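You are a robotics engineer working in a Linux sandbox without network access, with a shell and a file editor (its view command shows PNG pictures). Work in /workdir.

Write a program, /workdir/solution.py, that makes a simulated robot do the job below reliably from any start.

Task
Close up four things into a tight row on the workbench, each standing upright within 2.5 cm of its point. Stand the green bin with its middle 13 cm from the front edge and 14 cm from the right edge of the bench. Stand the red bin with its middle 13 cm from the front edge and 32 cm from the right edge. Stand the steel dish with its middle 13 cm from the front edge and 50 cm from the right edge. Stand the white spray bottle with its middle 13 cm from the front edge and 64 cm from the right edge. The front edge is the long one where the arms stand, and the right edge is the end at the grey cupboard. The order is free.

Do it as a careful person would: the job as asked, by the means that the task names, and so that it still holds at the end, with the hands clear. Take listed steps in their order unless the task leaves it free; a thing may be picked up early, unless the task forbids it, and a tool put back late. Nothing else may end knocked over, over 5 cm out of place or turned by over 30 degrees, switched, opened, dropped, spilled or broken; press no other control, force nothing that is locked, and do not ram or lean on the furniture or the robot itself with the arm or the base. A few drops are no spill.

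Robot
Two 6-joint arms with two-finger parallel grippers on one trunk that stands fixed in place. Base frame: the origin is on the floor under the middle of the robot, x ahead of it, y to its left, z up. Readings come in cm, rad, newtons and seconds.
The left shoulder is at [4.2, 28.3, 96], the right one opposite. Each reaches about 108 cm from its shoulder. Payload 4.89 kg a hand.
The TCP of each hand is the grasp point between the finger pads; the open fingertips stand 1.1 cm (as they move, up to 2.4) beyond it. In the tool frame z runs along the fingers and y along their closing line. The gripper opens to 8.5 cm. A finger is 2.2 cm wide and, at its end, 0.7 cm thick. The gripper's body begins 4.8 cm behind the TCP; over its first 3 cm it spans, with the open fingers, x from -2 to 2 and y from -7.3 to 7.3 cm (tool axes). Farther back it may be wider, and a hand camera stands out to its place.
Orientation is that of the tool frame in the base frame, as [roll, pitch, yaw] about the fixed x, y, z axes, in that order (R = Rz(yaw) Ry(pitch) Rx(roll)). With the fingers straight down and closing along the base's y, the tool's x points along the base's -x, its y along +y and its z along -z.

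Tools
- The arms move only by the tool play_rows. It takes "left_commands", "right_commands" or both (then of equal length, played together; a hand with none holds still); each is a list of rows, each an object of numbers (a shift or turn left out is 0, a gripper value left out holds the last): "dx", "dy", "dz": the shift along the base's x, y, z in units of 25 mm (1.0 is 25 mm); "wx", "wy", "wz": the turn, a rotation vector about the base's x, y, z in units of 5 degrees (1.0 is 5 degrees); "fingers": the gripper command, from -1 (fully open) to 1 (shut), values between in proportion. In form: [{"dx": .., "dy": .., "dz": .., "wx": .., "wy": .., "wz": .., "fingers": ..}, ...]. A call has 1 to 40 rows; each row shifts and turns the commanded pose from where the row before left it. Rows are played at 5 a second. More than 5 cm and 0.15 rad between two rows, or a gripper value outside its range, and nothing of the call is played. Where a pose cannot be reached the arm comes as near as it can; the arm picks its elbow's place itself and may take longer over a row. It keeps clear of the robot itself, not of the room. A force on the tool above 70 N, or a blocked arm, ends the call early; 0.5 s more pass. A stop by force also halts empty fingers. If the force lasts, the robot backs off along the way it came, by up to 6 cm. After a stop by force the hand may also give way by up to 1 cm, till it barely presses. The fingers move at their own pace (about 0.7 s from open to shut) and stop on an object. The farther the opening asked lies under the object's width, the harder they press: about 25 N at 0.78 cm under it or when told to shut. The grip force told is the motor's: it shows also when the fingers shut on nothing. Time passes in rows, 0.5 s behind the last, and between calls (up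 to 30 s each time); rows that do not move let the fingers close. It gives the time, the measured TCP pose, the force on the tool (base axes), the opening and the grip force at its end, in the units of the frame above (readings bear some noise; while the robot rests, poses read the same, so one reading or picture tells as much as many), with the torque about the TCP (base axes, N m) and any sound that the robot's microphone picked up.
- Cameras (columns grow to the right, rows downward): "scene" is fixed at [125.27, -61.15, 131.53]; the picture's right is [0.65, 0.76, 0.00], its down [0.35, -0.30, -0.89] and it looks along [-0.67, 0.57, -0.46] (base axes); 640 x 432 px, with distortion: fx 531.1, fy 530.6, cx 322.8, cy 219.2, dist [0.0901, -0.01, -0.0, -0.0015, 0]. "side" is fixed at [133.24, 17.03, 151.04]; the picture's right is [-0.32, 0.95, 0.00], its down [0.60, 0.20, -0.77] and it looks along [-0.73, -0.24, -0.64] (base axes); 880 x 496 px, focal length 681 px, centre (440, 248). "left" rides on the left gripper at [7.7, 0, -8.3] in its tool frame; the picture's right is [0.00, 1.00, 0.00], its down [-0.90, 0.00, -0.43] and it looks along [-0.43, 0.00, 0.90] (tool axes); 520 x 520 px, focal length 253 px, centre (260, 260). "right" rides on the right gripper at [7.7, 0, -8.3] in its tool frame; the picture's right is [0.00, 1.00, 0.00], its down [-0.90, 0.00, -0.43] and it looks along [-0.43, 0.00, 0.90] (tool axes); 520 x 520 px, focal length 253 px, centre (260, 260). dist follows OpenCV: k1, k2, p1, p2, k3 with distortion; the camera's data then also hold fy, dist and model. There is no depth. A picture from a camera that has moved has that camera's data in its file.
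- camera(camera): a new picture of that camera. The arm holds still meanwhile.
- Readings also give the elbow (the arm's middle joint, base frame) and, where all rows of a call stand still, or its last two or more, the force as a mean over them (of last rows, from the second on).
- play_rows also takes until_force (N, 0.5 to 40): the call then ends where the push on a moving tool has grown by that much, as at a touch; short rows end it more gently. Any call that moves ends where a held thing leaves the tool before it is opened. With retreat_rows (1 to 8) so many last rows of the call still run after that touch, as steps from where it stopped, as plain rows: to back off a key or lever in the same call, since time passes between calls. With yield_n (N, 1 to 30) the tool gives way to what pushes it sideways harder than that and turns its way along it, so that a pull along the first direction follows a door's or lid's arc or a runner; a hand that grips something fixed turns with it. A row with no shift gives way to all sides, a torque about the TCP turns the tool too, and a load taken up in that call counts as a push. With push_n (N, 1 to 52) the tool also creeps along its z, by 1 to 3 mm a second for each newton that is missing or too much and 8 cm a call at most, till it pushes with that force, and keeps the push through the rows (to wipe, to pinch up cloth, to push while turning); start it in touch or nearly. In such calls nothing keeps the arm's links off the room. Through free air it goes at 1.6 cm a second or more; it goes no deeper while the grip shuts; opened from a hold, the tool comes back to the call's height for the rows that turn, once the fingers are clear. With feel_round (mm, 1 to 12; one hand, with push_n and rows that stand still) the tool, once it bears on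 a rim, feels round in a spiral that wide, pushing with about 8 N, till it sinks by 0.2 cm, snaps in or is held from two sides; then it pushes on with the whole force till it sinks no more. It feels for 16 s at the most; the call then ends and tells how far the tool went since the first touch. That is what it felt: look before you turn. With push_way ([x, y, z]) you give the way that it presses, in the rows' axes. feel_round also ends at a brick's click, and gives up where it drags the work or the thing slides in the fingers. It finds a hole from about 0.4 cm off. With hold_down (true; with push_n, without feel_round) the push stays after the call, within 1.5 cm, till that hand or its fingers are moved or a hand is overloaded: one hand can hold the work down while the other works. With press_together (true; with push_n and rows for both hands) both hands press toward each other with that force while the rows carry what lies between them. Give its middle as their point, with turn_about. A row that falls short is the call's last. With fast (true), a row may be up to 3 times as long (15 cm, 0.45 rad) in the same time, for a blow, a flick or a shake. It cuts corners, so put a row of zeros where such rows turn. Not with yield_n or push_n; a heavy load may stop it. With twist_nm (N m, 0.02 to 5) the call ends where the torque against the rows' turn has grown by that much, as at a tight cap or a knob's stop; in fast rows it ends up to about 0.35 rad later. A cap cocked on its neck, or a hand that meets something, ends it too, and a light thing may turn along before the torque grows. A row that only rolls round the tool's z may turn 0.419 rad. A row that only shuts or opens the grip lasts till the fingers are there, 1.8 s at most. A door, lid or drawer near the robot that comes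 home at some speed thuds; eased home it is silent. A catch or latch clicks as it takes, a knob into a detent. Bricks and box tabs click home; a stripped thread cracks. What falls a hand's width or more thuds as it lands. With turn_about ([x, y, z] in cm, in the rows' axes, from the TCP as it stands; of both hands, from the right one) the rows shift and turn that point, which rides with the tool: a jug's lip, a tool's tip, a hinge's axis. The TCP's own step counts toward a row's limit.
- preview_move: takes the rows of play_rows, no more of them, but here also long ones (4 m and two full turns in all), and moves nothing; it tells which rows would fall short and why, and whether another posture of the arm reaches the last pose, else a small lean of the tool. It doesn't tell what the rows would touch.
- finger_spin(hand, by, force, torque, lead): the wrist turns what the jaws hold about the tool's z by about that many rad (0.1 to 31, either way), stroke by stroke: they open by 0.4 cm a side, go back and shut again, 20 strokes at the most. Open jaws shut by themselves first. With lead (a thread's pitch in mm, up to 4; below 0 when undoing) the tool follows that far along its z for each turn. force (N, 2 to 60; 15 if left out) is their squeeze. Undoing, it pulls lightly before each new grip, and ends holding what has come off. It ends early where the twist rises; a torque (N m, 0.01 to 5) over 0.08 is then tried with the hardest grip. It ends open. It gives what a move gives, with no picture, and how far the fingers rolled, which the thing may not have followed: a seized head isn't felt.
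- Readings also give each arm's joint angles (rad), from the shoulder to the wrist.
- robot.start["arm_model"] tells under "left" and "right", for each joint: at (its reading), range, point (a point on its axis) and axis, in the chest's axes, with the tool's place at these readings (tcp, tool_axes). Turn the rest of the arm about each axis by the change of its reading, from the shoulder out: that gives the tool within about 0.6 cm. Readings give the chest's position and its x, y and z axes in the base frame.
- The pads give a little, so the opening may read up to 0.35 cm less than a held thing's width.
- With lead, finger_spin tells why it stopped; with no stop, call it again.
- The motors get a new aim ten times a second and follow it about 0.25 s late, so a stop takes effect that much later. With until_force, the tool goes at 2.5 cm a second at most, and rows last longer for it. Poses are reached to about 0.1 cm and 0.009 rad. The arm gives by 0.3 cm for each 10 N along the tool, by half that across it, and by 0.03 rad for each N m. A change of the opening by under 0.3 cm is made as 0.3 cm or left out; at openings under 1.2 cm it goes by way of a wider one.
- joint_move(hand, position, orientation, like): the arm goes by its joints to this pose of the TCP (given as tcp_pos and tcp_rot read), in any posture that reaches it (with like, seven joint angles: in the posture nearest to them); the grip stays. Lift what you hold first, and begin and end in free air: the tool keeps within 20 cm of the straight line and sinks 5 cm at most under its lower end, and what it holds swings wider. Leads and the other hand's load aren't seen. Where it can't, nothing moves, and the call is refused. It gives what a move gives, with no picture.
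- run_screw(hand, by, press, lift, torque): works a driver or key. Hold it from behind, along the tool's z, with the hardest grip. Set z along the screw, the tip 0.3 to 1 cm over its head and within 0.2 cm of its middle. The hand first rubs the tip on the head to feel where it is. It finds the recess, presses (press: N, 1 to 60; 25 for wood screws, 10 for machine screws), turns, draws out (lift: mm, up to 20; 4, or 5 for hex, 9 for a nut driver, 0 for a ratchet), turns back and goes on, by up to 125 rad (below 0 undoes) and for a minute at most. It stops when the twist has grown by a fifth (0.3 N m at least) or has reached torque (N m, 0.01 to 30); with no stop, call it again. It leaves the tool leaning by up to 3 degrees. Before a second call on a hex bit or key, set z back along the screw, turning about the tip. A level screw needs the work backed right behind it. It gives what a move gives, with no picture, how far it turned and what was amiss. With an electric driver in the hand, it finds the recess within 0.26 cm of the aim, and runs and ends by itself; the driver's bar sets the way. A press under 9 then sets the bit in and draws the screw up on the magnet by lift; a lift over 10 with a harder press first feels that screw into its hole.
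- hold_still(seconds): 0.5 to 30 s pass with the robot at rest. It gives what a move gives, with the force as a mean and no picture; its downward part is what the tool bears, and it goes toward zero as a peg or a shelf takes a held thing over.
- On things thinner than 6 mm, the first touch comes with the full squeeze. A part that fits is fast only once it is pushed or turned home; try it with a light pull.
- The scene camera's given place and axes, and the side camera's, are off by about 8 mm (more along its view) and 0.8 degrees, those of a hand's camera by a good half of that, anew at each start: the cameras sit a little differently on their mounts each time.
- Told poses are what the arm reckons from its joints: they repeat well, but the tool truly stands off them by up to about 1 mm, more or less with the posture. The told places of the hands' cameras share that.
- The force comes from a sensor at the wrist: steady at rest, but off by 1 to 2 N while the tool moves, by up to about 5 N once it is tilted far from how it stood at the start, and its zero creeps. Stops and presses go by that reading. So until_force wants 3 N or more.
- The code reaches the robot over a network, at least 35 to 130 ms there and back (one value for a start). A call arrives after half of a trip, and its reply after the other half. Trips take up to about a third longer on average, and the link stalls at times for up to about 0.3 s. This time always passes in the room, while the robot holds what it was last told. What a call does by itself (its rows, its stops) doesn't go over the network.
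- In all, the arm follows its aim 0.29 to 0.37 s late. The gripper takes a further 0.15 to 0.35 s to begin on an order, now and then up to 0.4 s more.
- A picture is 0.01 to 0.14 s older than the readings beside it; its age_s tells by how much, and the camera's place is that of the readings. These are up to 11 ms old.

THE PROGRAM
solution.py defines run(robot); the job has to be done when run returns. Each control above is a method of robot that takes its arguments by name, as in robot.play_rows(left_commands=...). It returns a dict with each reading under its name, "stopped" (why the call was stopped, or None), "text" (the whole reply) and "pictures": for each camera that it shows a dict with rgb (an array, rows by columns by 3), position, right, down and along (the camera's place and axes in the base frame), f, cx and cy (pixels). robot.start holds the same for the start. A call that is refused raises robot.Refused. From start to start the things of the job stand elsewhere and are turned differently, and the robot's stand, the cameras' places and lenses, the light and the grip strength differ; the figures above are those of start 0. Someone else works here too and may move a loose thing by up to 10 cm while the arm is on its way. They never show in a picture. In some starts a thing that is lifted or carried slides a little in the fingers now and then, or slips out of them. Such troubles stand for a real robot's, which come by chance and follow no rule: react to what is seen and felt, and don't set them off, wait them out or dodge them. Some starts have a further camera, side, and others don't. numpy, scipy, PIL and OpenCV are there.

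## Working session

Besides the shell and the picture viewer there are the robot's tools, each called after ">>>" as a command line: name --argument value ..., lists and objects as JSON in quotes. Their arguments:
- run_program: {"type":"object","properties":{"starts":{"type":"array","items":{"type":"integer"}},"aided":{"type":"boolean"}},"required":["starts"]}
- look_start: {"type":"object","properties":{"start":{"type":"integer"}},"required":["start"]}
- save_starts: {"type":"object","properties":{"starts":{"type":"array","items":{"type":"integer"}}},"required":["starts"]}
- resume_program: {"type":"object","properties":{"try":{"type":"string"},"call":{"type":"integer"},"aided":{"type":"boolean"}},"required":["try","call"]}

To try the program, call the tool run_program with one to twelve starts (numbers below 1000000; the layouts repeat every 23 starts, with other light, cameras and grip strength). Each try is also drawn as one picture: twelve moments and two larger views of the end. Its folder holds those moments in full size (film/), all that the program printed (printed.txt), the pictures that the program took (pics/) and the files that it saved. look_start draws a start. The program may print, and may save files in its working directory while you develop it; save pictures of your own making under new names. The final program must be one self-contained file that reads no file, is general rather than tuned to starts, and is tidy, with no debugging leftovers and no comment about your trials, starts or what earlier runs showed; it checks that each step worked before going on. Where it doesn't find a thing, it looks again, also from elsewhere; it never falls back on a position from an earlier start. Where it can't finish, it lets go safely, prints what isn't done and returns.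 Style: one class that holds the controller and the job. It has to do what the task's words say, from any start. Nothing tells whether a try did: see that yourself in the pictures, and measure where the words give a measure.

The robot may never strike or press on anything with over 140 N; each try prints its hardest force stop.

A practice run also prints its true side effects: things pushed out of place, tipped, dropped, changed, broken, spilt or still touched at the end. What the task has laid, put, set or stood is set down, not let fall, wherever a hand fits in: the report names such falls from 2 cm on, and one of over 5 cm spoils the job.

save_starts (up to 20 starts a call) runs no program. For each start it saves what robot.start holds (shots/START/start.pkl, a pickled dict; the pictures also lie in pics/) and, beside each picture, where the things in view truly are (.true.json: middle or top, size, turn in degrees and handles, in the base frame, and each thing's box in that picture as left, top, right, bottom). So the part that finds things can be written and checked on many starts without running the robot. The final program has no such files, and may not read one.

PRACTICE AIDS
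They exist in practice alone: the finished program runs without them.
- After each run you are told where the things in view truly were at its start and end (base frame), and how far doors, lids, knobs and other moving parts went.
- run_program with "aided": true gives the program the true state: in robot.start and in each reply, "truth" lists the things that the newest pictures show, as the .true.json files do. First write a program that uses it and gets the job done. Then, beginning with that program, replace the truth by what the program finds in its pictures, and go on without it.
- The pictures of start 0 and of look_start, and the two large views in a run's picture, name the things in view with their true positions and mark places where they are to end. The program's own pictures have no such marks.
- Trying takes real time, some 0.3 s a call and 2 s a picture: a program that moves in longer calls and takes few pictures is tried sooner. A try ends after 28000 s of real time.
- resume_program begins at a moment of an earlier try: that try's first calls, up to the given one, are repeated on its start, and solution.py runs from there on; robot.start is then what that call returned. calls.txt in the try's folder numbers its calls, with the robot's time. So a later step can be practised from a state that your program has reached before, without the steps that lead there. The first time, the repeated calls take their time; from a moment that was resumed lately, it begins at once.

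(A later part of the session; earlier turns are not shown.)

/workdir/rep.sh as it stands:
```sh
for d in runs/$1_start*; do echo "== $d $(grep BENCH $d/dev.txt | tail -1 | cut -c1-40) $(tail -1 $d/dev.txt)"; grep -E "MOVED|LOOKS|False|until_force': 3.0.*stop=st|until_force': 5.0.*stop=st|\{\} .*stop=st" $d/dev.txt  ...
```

>>> run_program --starts '[35,36,37,38,39,40,41,42,43,44,45,46]'

```text
start 35: the program ran to its end; ended at 250 s after 121 calls; force stops 0; side effects: none; picture: runs/014_start35/film.png
truly, at the start (base frame, cm): green parts bin middle [70.6, -16.6, 84.2], turned -90.0 degrees; workbench middle [95.8, 94.2, 39.0], turned -90.0 degrees; red parts bin middle [72.0, 6.3, 84.2], turned -90.0 degrees; steel parts dish middle [68.6, 26.1, 80.1], turned -172.0 degrees; cleaner spray middle [70.1, 41.0, 91.5], turned 0.0 degrees; cleaner spray trigger middle [66.4, 41.0, 100.5], turned to -0.0 degrees (shut 0.0, open 20.0); test key middle [93.0, -28.5, 83.5], slid to -0.0 (shut 0.0, open 0.4); tester power switch middle [92.0, -33.0, 83.8], slid to 0.0 (shut 0.0, open 1.8); probe arm middle [101.3, -22.5, 91.1], turned to 100.0 degrees (shut -3.0, open 100.0)
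truly, at the end (base frame, cm): green parts bin middle [73.1, -37.2, 84.3], turned -90.0 degrees; workbench middle [95.8, 94.2, 39.0], turned -90.0 degrees; red parts bin middle [73.1, -19.3, 84.3], turned -90.0 degrees; steel parts dish middle [72.9, -1.0, 80.1], turned -168.0 degrees; cleaner spray middle [73.4, 12.5, 91.5], turned 0.0 degrees; cleaner spray trigger middle [69.7, 12.5, 100.5], turned to -0.0 degrees (shut 0.0, open 20.0)
truly, parts that move: cleaner spray trigger turns from 0 (shut) to 20 (open) degrees: -0 at the start, -0 to -0 on the way, -0 at the end; test key slides from 0 (shut) to 4 (open) mm: -0 at the start, -0 to -0 on the way, -0 at the end; tester power switch slides from 0 (shut) to 18 (open) mm: 0 at the start, 0 to 0 on the way, 0 at the end; probe arm turns from -3 (shut) to 100 (open) degrees: 100 at the start, 100 to 100 on the way, 100 at the end; counting scale tare button slides from 0 (shut) to 2 (open) mm: -0 at the start, -0 to -0 on the way, -0 at the end
done: the green bin stands 0.1 cm from its point
done: the red bin stands 0.3 cm from its point
done: the steel dish stands 0.5 cm from its point
done: the spray bottle stands 0.7 cm from its point

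start 36: the program ran to its end; ended at 374 s after 194 calls; force stops 0; side effects: none; picture: runs/014_start36/film.png
truly, at the start (base frame, cm): green parts bin middle [63.3, -36.3, 84.2], turned -90.0 degrees; workbench middle [90.8, 84.2, 39.0], turned -90.0 degrees; red parts bin middle [65.9, -16.7, 84.2], turned -90.0 degrees; steel parts dish middle [70.7, 19.9, 80.1], turned 89.0 degrees; cleaner spray middle [62.5, 35.9, 91.5], turned 0.0 degrees; cleaner spray trigger middle [58.8, 35.9, 100.5], turned to -0.0 degrees (shut 0.0, open 20.0); tester power switch middle [87.0, -43.0, 83.8], slid to 0.0 (shut 0.0, open 1.8); test key middle [88.0, -38.5, 83.5], slid to -0.0 (shut 0.0, open 0.4)
truly, at the end (base frame, cm): green parts bin middle [68.2, -47.0, 84.3], turned -90.0 degrees; workbench middle [90.8, 84.2, 39.0], turned -90.0 degrees; red parts bin middle [68.1, -29.0, 84.3], turned -90.0 degrees; steel parts dish middle [68.0, -10.7, 80.1], turned 60.0 degrees; cleaner spray middle [67.7, 3.1, 91.5], turned 0.0 degrees
truly, parts that move: cleaner spray trigger turns from 0 (shut) to 20 (open) degrees: -0 at the start, -0 to -0 on the way, -0 at the end; tester power switch slides from 0 (shut) to 18 (open) mm: 0 at the start, 0 to 0 on the way, 0 at the end; test key slides from 0 (shut) to 4 (open) mm: -0 at the start, -0 to -0 on the way, -0 at the end; counting scale tare button slides from 0 (shut) to 2 (open) mm: -0 at the start, -0 to -0 on the way, -0 at the end; probe arm turns from -3 (shut) to 100 (open) degrees: 100 at the start, 100 to 100 on the way, 100 at the end
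done: the green bin stands 0.2 cm from its point
done: the red bin stands 0.1 cm from its point
done: the steel dish stands 0.5 cm from its point
done: the spray bottle stands 0.2 cm from its point

start 37: the program ran to its end; ended at 254 s after 124 calls; force stops 0; side effects: none; picture: runs/014_start37/film.png
truly, at the start (base frame, cm): green parts bin middle [80.9, -39.4, 84.2], turned -90.0 degrees; workbench middle [100.8, 84.3, 39.0], turned -90.0 degrees; red parts bin middle [78.8, -13.8, 84.2], turned -90.0 degrees; steel parts dish middle [77.4, 12.3, 80.1], turned 174.0 degrees; cleaner spray middle [72.9, 32.4, 91.5], turned 0.0 degrees; cleaner spray trigger middle [69.3, 32.4, 100.5], turned to -0.0 degrees (shut 0.0, open 20.0)
truly, at the end (base frame, cm): green parts bin middle [78.1, -46.9, 84.3], turned -90.0 degrees; workbench middle [100.8, 84.3, 39.0], turned -90.0 degrees; red parts bin middle [78.1, -29.0, 84.3], turned -90.0 degrees; steel parts dish middle [77.8, -11.1, 80.1], turned 173.0 degrees; cleaner spray middle [77.6, 3.2, 91.5], turned -1.0 degrees
truly, parts that move: cleaner spray trigger turns from 0 (shut) to 20 (open) degrees: -0 at the start, -0 to -0 on the way, -0 at the end; tester power switch slides from 0 (shut) to 18 (open) mm: 0 at the start, 0 to 0 on the way, 0 at the end; test key slides from 0 (shut) to 4 (open) mm: -0 at the start, -0 to -0 on the way, -0 at the end; probe arm turns from -3 (shut) to 100 (open) degrees: 100 at the start, 100 to 100 on the way, 100 at the end; top third small parts cabinet drawer slides from 0 (shut) to 125 (open) mm: 0 at the start, 0 to 0 on the way, 0 at the end; top second small parts cabinet drawer slides from 0 (shut) to 125 (open) mm: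 0 at the start, 0 to 0 on the way, 0 at the end; counting scale tare button slides from 0 (shut) to 2 (open) mm: -0 at the start, -0 to -0 on the way, -0 at the end
done: the green bin stands 0.3 cm from its point
done: the red bin stands 0.1 cm from its point
done: the steel dish stands 0.1 cm from its point
done: the spray bottle stands 0.4 cm from its point

start 38: the program ran to its end; ended at 273 s after 124 calls; force stops 0; side effects: none; picture: runs/014_start38/film.png
truly, at the start (base frame, cm): green parts bin middle [74.4, -12.5, 84.2], turned -90.0 degrees; workbench middle [95.8, 89.2, 39.0], turned -90.0 degrees; red parts bin middle [68.8, 4.1, 84.2], turned -90.0 degrees; steel parts dish middle [73.0, 21.0, 80.1], turned -90.0 degrees; cleaner spray middle [81.5, 49.0, 91.5], turned 0.0 degrees; cleaner spray trigger middle [77.8, 49.0, 100.5], turned to -0.0 degrees (shut 0.0, open 20.0); lead wire middle [87.9, 32.4, 78.2]; lead wire middle [90.9, 35.7, 78.2]; lead wire middle [94.5, 31.7, 78.2]; thermostat middle [88.5, 9.1, 78.9], turned 2.0 degrees
truly, at the end (base frame, cm): green parts bin middle [73.1, -42.1, 84.3], turned -90.0 degrees; workbench middle [95.8, 89.2, 39.0], turned -90.0 degrees; red parts bin middle [73.2, -24.3, 84.3], turned -90.0 degrees; steel parts dish middle [73.0, -6.3, 80.1], turned -88.0 degrees; cleaner spray middle [73.0, 7.7, 91.5], turned 1.0 degrees
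truly, parts that move: cleaner spray trigger turns from 0 (shut) to 20 (open) degrees: -0 at the start, -0 to -0 on the way, -0 at the end; counting scale tare button slides from 0 (shut) to 2 (open) mm: -0 at the start, -0 to -0 on the way, -0 at the end; tester power switch slides from 0 (shut) to 18 (open) mm: 0 at the start, 0 to 0 on the way, 0 at the end; test key slides from 0 (shut) to 4 (open) mm: -0 at the start, -0 to -0 on the way, -0 at the end; probe arm turns from -3 (shut) to 100 (open) degrees: 100 at the start, 100 to 100 on the way, 100 at the end; bench lamp switch slides from 0 (shut) to 2 (open) mm: -0 at the start, -0 to -0 on the way, -0 at the end
done: the green bin stands 0.1 cm from its point
done: the red bin stands 0.2 cm from its point
done: the steel dish stands 0.3 cm from its point
done: the spray bottle stands 0.0 cm from its point

start 39: the program ran to its end; ended at 388 s after 201 calls; force stops 0; side effects: none; picture: runs/014_start39/film.png
truly, at the start (base frame, cm): green parts bin middle [76.9, -40.6, 84.2], turned -90.0 degrees; workbench middle [95.8, 84.2, 39.0], turned -90.0 degrees; red parts bin middle [78.0, -20.9, 84.2], turned -90.0 degrees; steel parts dish middle [71.6, 16.0, 80.1], turned -4.0 degrees; cleaner spray middle [76.1, 33.1, 91.5], turned 0.0 degrees; cleaner spray trigger middle [72.4, 33.1, 100.5], turned to -0.0 degrees (shut 0.0, open 20.0)
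truly, at the end (base frame, cm): green parts bin middle [73.1, -47.2, 84.3], turned -90.0 degrees; workbench middle [95.8, 84.2, 39.0], turned -90.0 degrees; red parts bin middle [73.1, -29.3, 84.3], turned -90.0 degrees; steel parts dish middle [72.8, -11.5, 80.1], turned -8.0 degrees; cleaner spray middle [72.5, 3.1, 91.5], turned 0.0 degrees; counting scale tare button middle [66.4, 62.5, 79.9], slid to -0.0 (shut 0.0, open 0.2)
truly, parts that move: cleaner spray trigger turns from 0 (shut) to 20 (open) degrees: -0 at the start, -0 to -0 on the way, -0 at the end; counting scale tare button slides from 0 (shut) to 2 (open) mm: -0 at the start, -0 to -0 on the way, -0 at the end; tester power switch slides from 0 (shut) to 18 (open) mm: 0 at the start, 0 to 0 on the way, 0 at the end; test key slides from 0 (shut) to 4 (open) mm: -0 at the start, -0 to -0 on the way, -0 at the end; probe arm turns from -3 (shut) to 100 (open) degrees: 100 at the start, 100 to 100 on the way, 100 at the end; top third small parts cabinet drawer slides from 0 (shut) to 125 (open) mm: 0 at the start, 0 to 0 on the way, 0 at the end; top second small parts cabinet drawer slides from 0 (shut) to 125 (open) mm: 0 at the start, 0 to 0 on the way, 0 at the end
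done: the green bin stands 0.1 cm from its point
done: the red bin stands 0.3 cm from its point
done: the steel dish stands 1.0 cm from its point
done: the spray bottle stands 0.4 cm from its point

start 40: the program ran to its end; ended at 247 s after 124 calls; force stops 0; side effects: none; picture: runs/014_start40/film.png
truly, at the start (base frame, cm): green parts bin middle [68.6, -31.0, 84.2], turned -90.0 degrees; workbench middle [90.8, 89.3, 39.0], turned -90.0 degrees; red parts bin middle [68.4, -13.1, 84.2], turned -90.0 degrees; steel parts dish middle [67.5, 15.7, 80.1], turned -95.0 degrees; cleaner spray middle [59.0, 35.1, 91.5], turned 0.0 degrees; cleaner spray trigger middle [55.4, 35.1, 100.5], turned to -0.0 degrees (shut 0.0, open 20.0); thermostat middle [83.5, 9.1, 78.9], turned 2.0 degrees
truly, at the end (base frame, cm): green parts bin middle [68.1, -42.4, 84.3], turned -90.0 degrees; workbench middle [90.8, 89.3, 39.0], turned -90.0 degrees; red parts bin middle [68.0, -24.3, 84.3], turned -90.0 degrees; steel parts dish middle [68.2, -6.0, 80.1], turned -94.0 degrees; cleaner spray middle [68.1, 7.5, 91.5], turned 0.0 degrees; counting scale tare button middle [61.4, 67.5, 79.9], slid to -0.0 (shut 0.0, open 0.2)
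truly, parts that move: cleaner spray trigger turns from 0 (shut) to 20 (open) degrees: -0 at the start, -0 to -0 on the way, -0 at the end; counting scale tare button slides from 0 (shut) to 2 (open) mm: -0 at the start, -0 to -0 on the way, -0 at the end; tester power switch slides from 0 (shut) to 18 (open) mm: 0 at the start, 0 to 0 on the way, 0 at the end; test key slides from 0 (shut) to 4 (open) mm: -0 at the start, -0 to -0 on the way, -0 at the end; probe arm turns from -3 (shut) to 100 (open) degrees: 100 at the start, 100 to 100 on the way, 100 at the end
done: the green bin stands 0.1 cm from its point
done: the red bin stands 0.3 cm from its point
done: the steel dish stands 0.3 cm from its point
done: the spray bottle stands 0.1 cm from its point

start 41: the program ran to its end; ended at 306 s after 148 calls; force stops 0; side effects: none; picture: runs/014_start41/film.png
truly, at the start (base frame, cm): green parts bin middle [71.6, -34.1, 84.2], turned -90.0 degrees; workbench middle [90.8, 84.3, 39.0], turned -90.0 degrees; red parts bin middle [65.6, -10.6, 84.2], turned -90.0 degrees; steel parts dish middle [72.3, 20.1, 80.1], turned 6.0 degrees; cleaner spray middle [74.6, 52.9, 91.5], turned 0.0 degrees; cleaner spray trigger middle [71.0, 52.9, 100.5], turned to -0.0 degrees (shut 0.0, open 20.0); lead wire middle [82.9, 27.5, 78.2]
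truly, at the end (base frame, cm): green parts bin middle [68.0, -46.9, 84.3], turned -90.0 degrees; workbench middle [90.8, 84.3, 39.0], turned -90.0 degrees; red parts bin middle [68.1, -28.8, 84.3], turned -90.0 degrees; steel parts dish middle [67.7, -11.0, 80.1], turned 4.0 degrees; cleaner spray middle [67.8, 3.0, 91.5], turned 0.0 degrees
truly, parts that move: cleaner spray trigger turns from 0 (shut) to 20 (open) degrees: -0 at the start, -0 to -0 on the way, -0 at the end; counting scale tare button slides from 0 (shut) to 2 (open) mm: -0 at the start, -0 to -0 on the way, -0 at the end; tester power switch slides from 0 (shut) to 18 (open) mm: 0 at the start, 0 to 0 on the way, 0 at the end; test key slides from 0 (shut) to 4 (open) mm: -0 at the start, -0 to -0 on the way, -0 at the end; probe arm turns from -3 (shut) to 100 (open) degrees: 100 at the start, 100 to 100 on the way, 100 at the end; top second small parts cabinet drawer slides from 0 (shut) to 125 (open) mm: 0 at the start, 0 to 0 on the way, 0 at the end; top third small parts cabinet drawer slides from 0 (shut) to 125 (open) mm: 0 at the start, 0 to 0 on the way, 0 at the end; top left small parts cabinet drawer slides from 0 (shut) to 125 (open) mm: 0 at the start, 0 to 0 on the way, 0 at the end
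done: the green bin stands 0.2 cm from its point
done: the red bin stands 0.1 cm from its point
done: the steel dish stands 0.3 cm from its point
done: the spray bottle stands 0.1 cm from its point

start 42: the program ran to its end; ended at 315 s after 148 calls; force stops 0; side effects: none; picture: runs/014_start42/film.png
truly, at the start (base frame, cm): green parts bin middle [70.6, -39.5, 84.2], turned -90.0 degrees; workbench middle [95.8, 84.2, 39.0], turned -90.0 degrees; red parts bin middle [68.7, -8.0, 84.2], turned -90.0 degrees; steel parts dish middle [76.5, 16.2, 80.1], turned -3.0 degrees; cleaner spray middle [69.1, 37.3, 91.5], turned 0.0 degrees; cleaner spray trigger middle [65.4, 37.3, 100.5], turned to -0.0 degrees (shut 0.0, open 20.0); test key middle [93.0, -38.5, 83.5], slid to -0.0 (shut 0.0, open 0.4); tester power switch middle [92.0, -43.0, 83.8], slid to 0.0 (shut 0.0, open 1.8)
truly, at the end (base frame, cm): green parts bin middle [73.3, -47.3, 84.3], turned -90.0 degrees; workbench middle [95.8, 84.2, 39.0], turned -90.0 degrees; red parts bin middle [73.4, -29.3, 84.3], turned -90.0 degrees; steel parts dish middle [72.4, -11.3, 80.1], turned -45.0 degrees; cleaner spray middle [72.8, 2.7, 91.5], turned 0.0 degrees; counting scale tare button middle [66.4, 62.5, 79.9], slid to -0.0 (shut 0.0, open 0.2)
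truly, parts that move: cleaner spray trigger turns from 0 (shut) to 20 (open) degrees: -0 at the start, -0 to -0 on the way, -0 at the end; test key slides from 0 (shut) to 4 (open) mm: -0 at the start, -0 to -0 on the way, -0 at the end; tester power switch slides from 0 (shut) to 18 (open) mm: 0 at the start, 0 to 0 on the way, 0 at the end; counting scale tare button slides from 0 (shut) to 2 (open) mm: -0 at the start, -0 to -0 on the way, -0 at the end; probe arm turns from -3 (shut) to 100 (open) degrees: 100 at the start, 100 to 100 on the way, 100 at the end
done: the green bin stands 0.3 cm from its point
done: the red bin stands 0.3 cm from its point
done: the steel dish stands 0.4 cm from its point
done: the spray bottle stands 0.2 cm from its point

start 43: the program ran to its end; ended at 286 s after 150 calls; force stops 0; side effects: none; picture: runs/014_start43/film.png
truly, at the start (base frame, cm): green parts bin middle [72.8, -37.0, 84.2], turned -90.0 degrees; workbench middle [90.8, 89.2, 39.0], turned -90.0 degrees; red parts bin middle [66.6, -10.9, 84.2], turned -90.0 degrees; steel parts dish middle [63.0, 28.3, 80.1], turned -1.0 degrees; cleaner spray middle [72.1, 41.5, 91.5], turned 0.0 degrees; cleaner spray trigger middle [68.4, 41.5, 100.5], turned to -0.0 degrees (shut 0.0, open 20.0); thermostat middle [83.5, 9.1, 78.9], turned 2.0 degrees; lead wire middle [82.9, 32.4, 78.2]; thermostat middle [87.3, 12.4, 78.9], turned 7.0 degrees
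truly, at the end (base frame, cm): green parts bin middle [68.0, -42.4, 84.3], turned -90.0 degrees; workbench middle [90.8, 89.2, 39.0], turned -90.0 degrees; red parts bin middle [68.1, -24.3, 84.3], turned -90.0 degrees; steel parts dish middle [67.5, -6.0, 80.1], turned 9.0 degrees; cleaner spray middle [67.6, 7.6, 91.5], turned 0.0 degrees; counting scale tare button middle [61.4, 67.5, 79.9], slid to -0.0 (shut 0.0, open 0.2)
truly, parts that move: cleaner spray trigger turns from 0 (shut) to 20 (open) degrees: -0 at the start, -0 to -0 on the way, -0 at the end; counting scale tare button slides from 0 (shut) to 2 (open) mm: -0 at the start, -0 to -0 on the way, -0 at the end; tester power switch slides from 0 (shut) to 18 (open) mm: 0 at the start, 0 to 0 on the way, 0 at the end; test key slides from 0 (shut) to 4 (open) mm: -0 at the start, -0 to -0 on the way, -0 at the end; probe arm turns from -3 (shut) to 100 (open) degrees: 100 at the start, 100 to 100 on the way, 100 at the end; top third small parts cabinet drawer slides from 0 (shut) to 125 (open) mm: 0 at the start, 0 to 0 on the way, 0 at the end; top second small parts cabinet drawer slides from 0 (shut) to 125 (open) mm: 0 at the start, 0 to 0 on the way, 0 at the end; top right small parts cabinet drawer slides from 0 (shut) to 125 (open) mm: 0 at the start, 0 to 0 on the way, 0 at the end
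done: the green bin stands 0.2 cm from its point
done: the red bin stands 0.3 cm from its point
done: the steel dish stands 0.4 cm from its point
done: the spray bottle stands 0.3 cm from its point

start 44: the program ran to its end; ended at 291 s after 142 calls; force stops 0; side effects: none; picture: runs/014_start44/film.png
truly, at the start (base frame, cm): green parts bin middle [64.4, -28.1, 84.2], turned -90.0 degrees; workbench middle [90.8, 89.2, 39.0], turned -90.0 degrees; red parts bin middle [63.5, -6.5, 84.2], turned -90.0 degrees; steel parts dish middle [68.8, 27.5, 80.1], turned -82.0 degrees; cleaner spray middle [73.0, 48.9, 91.5], turned 0.0 degrees; cleaner spray trigger middle [69.3, 48.9, 100.5], turned to -0.0 degrees (shut 0.0, open 20.0); thermostat middle [83.5, 9.1, 78.9], turned 2.0 degrees; lead wire middle [82.9, 32.4, 78.2]; thermostat middle [87.3, 12.4, 78.9], turned 7.0 degrees
truly, at the end (base frame, cm): green parts bin middle [67.9, -42.2, 84.3], turned -90.0 degrees; workbench middle [90.8, 89.2, 39.0], turned -90.0 degrees; red parts bin middle [68.0, -24.1, 84.3], turned -90.0 degrees; steel parts dish middle [68.0, -6.3, 80.1], turned -82.0 degrees; cleaner spray middle [68.0, 7.4, 91.5], turned 0.0 degrees; counting scale tare button middle [61.4, 67.5, 79.9], slid to -0.0 (shut 0.0, open 0.2)
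truly, parts that move: cleaner spray trigger turns from 0 (shut) to 20 (open) degrees: -0 at the start, -0 to -0 on the way, -0 at the end; counting scale tare button slides from 0 (shut) to 2 (open) mm: -0 at the start, -0 to -0 on the way, -0 at the end; tester power switch slides from 0 (shut) to 18 (open) mm: 0 at the start, 0 to 0 on the way, 0 at the end; test key slides from 0 (shut) to 4 (open) mm: -0 at the start, -0 to -0 on the way, -0 at the end; probe arm turns from -3 (shut) to 100 (open) degrees: 100 at the start, 100 to 100 on the way, 100 at the end
done: the green bin stands 0.2 cm from its point
done: the red bin stands 0.5 cm from its point
done: the steel dish stands 0.2 cm from its point
done: the spray bottle stands 0.4 cm from its point

start 45: the program ran to its end; ended at 249 s after 123 calls; force stops 0; side effects: none; picture: runs/014_start45/film.png
truly, at the start (base frame, cm): green parts bin middle [72.6, -31.8, 84.2], turned -90.0 degrees; workbench middle [90.8, 89.2, 39.0], turned -90.0 degrees; red parts bin middle [68.6, -8.7, 84.2], turned -90.0 degrees; steel parts dish middle [71.6, 13.8, 80.1], turned 95.0 degrees; cleaner spray middle [69.8, 57.0, 91.5], turned 0.0 degrees; tester power switch middle [87.0, -38.0, 83.8], slid to 0.0 (shut 0.0, open 1.8); test key middle [88.0, -33.5, 83.5], slid to -0.0 (shut 0.0, open 0.4); cleaner spray trigger middle [66.1, 57.0, 100.5], turned to -0.0 degrees (shut 0.0, open 20.0); probe arm middle [96.3, -27.5, 91.1], turned to 100.0 degrees (shut -3.0, open 100.0); lead wire middle [82.9, 32.4, 78.2]; marker pen middle [88.0, -50.0, 78.9], turned 0.0 degrees; thermostat middle [83.5, 9.1, 78.9], turned 2.0 degrees
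truly, at the end (base frame, cm): green parts bin middle [68.2, -42.0, 84.3], turned -90.0 degrees; workbench middle [90.8, 89.2, 39.0], turned -90.0 degrees; red parts bin middle [68.1, -24.2, 84.3], turned -90.0 degrees; steel parts dish middle [67.9, -6.2, 80.1], turned 96.0 degrees; cleaner spray middle [68.0, 7.5, 91.5], turned 0.0 degrees; counting scale tare button middle [61.4, 67.5, 79.9], slid to -0.0 (shut 0.0, open 0.2)
truly, parts that move: tester power switch slides from 0 (shut) to 18 (open) mm: 0 at the start, 0 to 0 on the way, 0 at the end; test key slides from 0 (shut) to 4 (open) mm: -0 at the start, -0 to -0 on the way, -0 at the end; cleaner spray trigger turns from 0 (shut) to 20 (open) degrees: -0 at the start, -0 to -0 on the way, -0 at the end; probe arm turns from -3 (shut) to 100 (open) degrees: 100 at the start, 100 to 100 on the way, 100 at the end; counting scale tare button slides from 0 (shut) to 2 (open) mm: -0 at the start, -0 to -0 on the way, -0 at the end; top second small parts cabinet drawer slides from 0 (shut) to 125 (open) mm: 0 at the start, 0 to 0 on the way, 0 at the end; top third small parts cabinet drawer slides from 0 (shut) to 125 (open) mm: 0 at the start, 0 to 0 on the way, 0 at the end; top left small parts cabinet drawer slides from 0 (shut) to 125 (open) mm: 0 at the start, 0 to 0 on the way, 0 at the end
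done: the green bin stands 0.2 cm from its point
done: the red bin stands 0.2 cm from its point
done: the steel dish stands 0.2 cm from its point
done: the spray bottle stands 0.3 cm from its point

start 46: the program ran to its end; ended at 412 s after 208 calls; force stops 4, the hardest at 121 N; side effects: none; picture: runs/014_start46/film.png
truly, at the start (base frame, cm): green parts bin middle [75.9, -35.1, 84.2], turned -90.0 degrees; workbench middle [95.8, 89.2, 39.0], turned -90.0 degrees; red parts bin middle [69.5, -8.2, 84.2], turned -90.0 degrees; steel parts dish middle [77.3, 15.5, 80.1], turned -8.0 degrees; cleaner spray middle [80.9, 29.9, 91.5], turned 0.0 degrees; cleaner spray trigger middle [77.2, 29.9, 100.5], turned to -0.0 degrees (shut 0.0, open 20.0)
truly, at the end (base frame, cm): green parts bin middle [73.2, -42.1, 84.3], turned -90.0 degrees; workbench middle [95.8, 89.2, 39.0], turned -90.0 degrees; red parts bin middle [73.1, -24.1, 84.3], turned -91.0 degrees; steel parts dish middle [73.1, -6.4, 80.1], turned -13.0 degrees; cleaner spray middle [80.8, 29.8, 91.5], turned 0.0 degrees; cleaner spray trigger middle [77.2, 29.8, 100.5], turned to -0.0 degrees (shut 0.0, open 20.0)
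truly, parts that move: cleaner spray trigger turns from 0 (shut) to 20 (open) degrees: -0 at the start, -0 to -0 on the way, -0 at the end; counting scale tare button slides from 0 (shut) to 2 (open) mm: -0 at the start, -0 to -0 on the way, -0 at the end; tester power switch slides from 0 (shut) to 18 (open) mm: 0 at the start, 0 to 0 on the way, 0 at the end; test key slides from 0 (shut) to 4 (open) mm: -0 at the start, -0 to -0 on the way, -0 at the end; probe arm turns from -3 (shut) to 100 (open) degrees: 100 at the start, 100 to 100 on the way, 100 at the end; top third small parts cabinet drawer slides from 0 (shut) to 125 (open) mm: 0 at the start, 0 to 0 on the way, 0 at the end; top second small parts cabinet drawer slides from 0 (shut) to 125 (open) mm: 0 at the start, 0 to 0 on the way, 0 at the end
done: the green bin stands 0.1 cm from its point
done: the red bin stands 0.1 cm from its point
done: the steel dish stands 0.5 cm from its point
not done: the spray bottle was not seen standing on the bench
```

```bash
cd /workdir; sh rep.sh 014 30 | head -300
```

```text
== runs/014_start35 BENCH [ 59.63 -51.21  78.  ] -0.31 {'lef cpu 16.765335538
== runs/014_start36 BENCH [ 55.17 -60.97  78.  ] 0.18 {'left cpu 26.935130022
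view 15 check green bin: False [ 4.6 -3.1 -0.3] 
view 17 right t=62.8 confirm green bin True LOOKS=2 [ 68.1 -39.1   0.1] MOVED [ 63.3 -36.1   0.3]
CARRY green bin False
  t=142.6 right rows=14 {'until_force': 3.0} pos=[68.45, -49.2, 90.18] F=[-0.1, -0.5, -0.1] T=[-0.06, -0.04, -0.01] w=0.67 g=0.4 stop=stopped in row 7 (right hand): the force on the tool cha
CARRY green bin False
== runs/014_start37 BENCH [ 65.05 -61.    78.  ] 0.11 {'left cpu 16.746468497
== runs/014_start38 BENCH [ 60.21 -56.17  78.  ] -0.04 {'lef cpu 17.295333035
== runs/014_start39 BENCH [ 59.73 -61.23  78.  ] -0.03 {'lef cpu 25.606924523
  t=67.9 right rows=15 {'until_force': 3.0} pos=[76.93, -47.98, 90.64] F=[0.2, 0.7, -2.3] T=[-0.34, -0.02, -0.01] w=0.29 g=28.8 stop=stopped in row 3 (right hand): the force on the tool chan
CARRY green bin False
  t=151.1 right rows=17 {'until_force': 3.0} pos=[77.97, -13.83, 90.56] F=[-0.5, 1.0, 0.0] T=[-0.1, -0.1, 0.0] w=0.35 g=0.0 stop=stopped in row 3 (right hand): the force on the tool changed 
CARRY red bin False
  t=196.1 right rows=16 {'until_force': 3.0} pos=[73.19, -14.25, 90.23] F=[0.2, 0.8, 0.5] T=[-0.13, 0.01, -0.02] w=0.61 g=0.4 stop=stopped in row 11 (right hand): the force on the tool chang
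CARRY red bin False
view 36 check red bin: False [ 0.7 -5.3  0.6] 
view 38 right t=231.4 confirm red bin True LOOKS=2 [ 73.3 -27.4   0.9] MOVED [ 72.9 -21.8   0.4]
== runs/014_start40 BENCH [ 55.24 -56.28  78.  ] 0.02 {'left cpu 17.204913801
== runs/014_start41 BENCH [ 55.02 -60.92  78.  ] -0.04 {'lef cpu 19.488518218
CARRY green bin False
== runs/014_start42 BENCH [ 59.5  -61.27  78.  ] -0.15 {'lef cpu 19.029401726
  t=185.0 right rows=28 {'until_force': 3.0} pos=[65.47, 4.28, 83.85] F=[0.2, -1.1, 1.2] T=[0.13, 0.12, 0.02] w=0.71 g=0.0 stop=stopped in row 18 (right hand): the force on the tool changed 
CARRY steel dish False
== runs/014_start43 BENCH [ 55.13 -56.33  78.  ] 0.11 {'left cpu 20.608103345
  t=171.8 left rows=33 {'until_force': 3.0} pos=[60.64, -2.58, 83.71] F=[-1.4, -1.0, 0.7] T=[0.23, 0.01, 0.01] w=0.28 g=19.6 stop=stopped in row 33 (left hand): the force on the tool changed
CARRY steel dish False
  t=214.3 left rows=32 {'until_force': 3.0} pos=[68.11, 41.71, 104.82] F=[-0.2, -1.4, 0.9] T=[0.1, -0.04, 0.0] w=2.52 g=0.4 stop=stopped in row 10 (left hand): the force on the tool changed 
CARRY spray bottle False
== runs/014_start44 BENCH [ 54.73 -56.2   78.  ] -0.12 {'lef cpu 19.859046949
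view 21 check red bin: False [2.5 5.2 0.2] 
view 23 right t=112.2 confirm red bin True LOOKS=2 [66.9  0.4  0.9] MOVED [63.2 -6.7  0.1]
== runs/014_start45 BENCH [ 55.11 -56.08  78.  ] 0.08 {'left cpu 16.904593775
== runs/014_start46 BENCH [ 59.96 -56.08  78.  ] -0.25 {'lef cpu 32.579122417
view 15 left t=53.8 confirm spray bottle False LOOKS=3 [82.  30.2  1.5] 
view 20 left t=76.7 confirm spray bottle False LOOKS=3 [82.  30.2  1.5] 
view 28 left t=114.4 confirm spray bottle False LOOKS=3 [82.1 30.2  2.4] 
view 39 left t=180.9 confirm spray bottle False LOOKS=3 [82.  30.3  2.2] 
view 44 left t=203.3 confirm spray bottle False LOOKS=3 [82.  30.3  1.9] 
view 52 left t=240.4 confirm spray bottle False LOOKS=3 [82.2 30.2  2.3] 
  t=310.0 left rows=14 {} pos=[77.67, 24.48, 104.69] F=[-1.7, -0.4, 2.0] T=[0.1, -0.13, 0.04] w=4.51 g=0.1 stop=stopped in row 10 (left hand): the force on the tool passed its limit at 94 N 
  t=313.2 left rows=16 {} pos=[77.85, 24.63, 104.44] F=[2.0, -1.3, 5.1] T=[0.27, 0.19, -0.09] w=4.51 g=0.1 stop=stopped in row 13 (left hand): the force on the tool passed its limit at 100 N
  t=337.2 left rows=14 {} pos=[77.85, 24.48, 104.45] F=[0.0, -1.3, 6.1] T=[0.33, -0.08, -0.05] w=4.51 g=0.0 stop=stopped in row 11 (left hand): the force on the tool passed its limit at 121 
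  t=340.2 left rows=16 {} pos=[77.64, 24.33, 104.82] F=[0.5, -1.0, 0.5] T=[0.1, 0.08, -0.04] w=4.51 g=0.2 stop=stopped in row 12 (left hand): the force on the tool passed its limit at 88 N (
```

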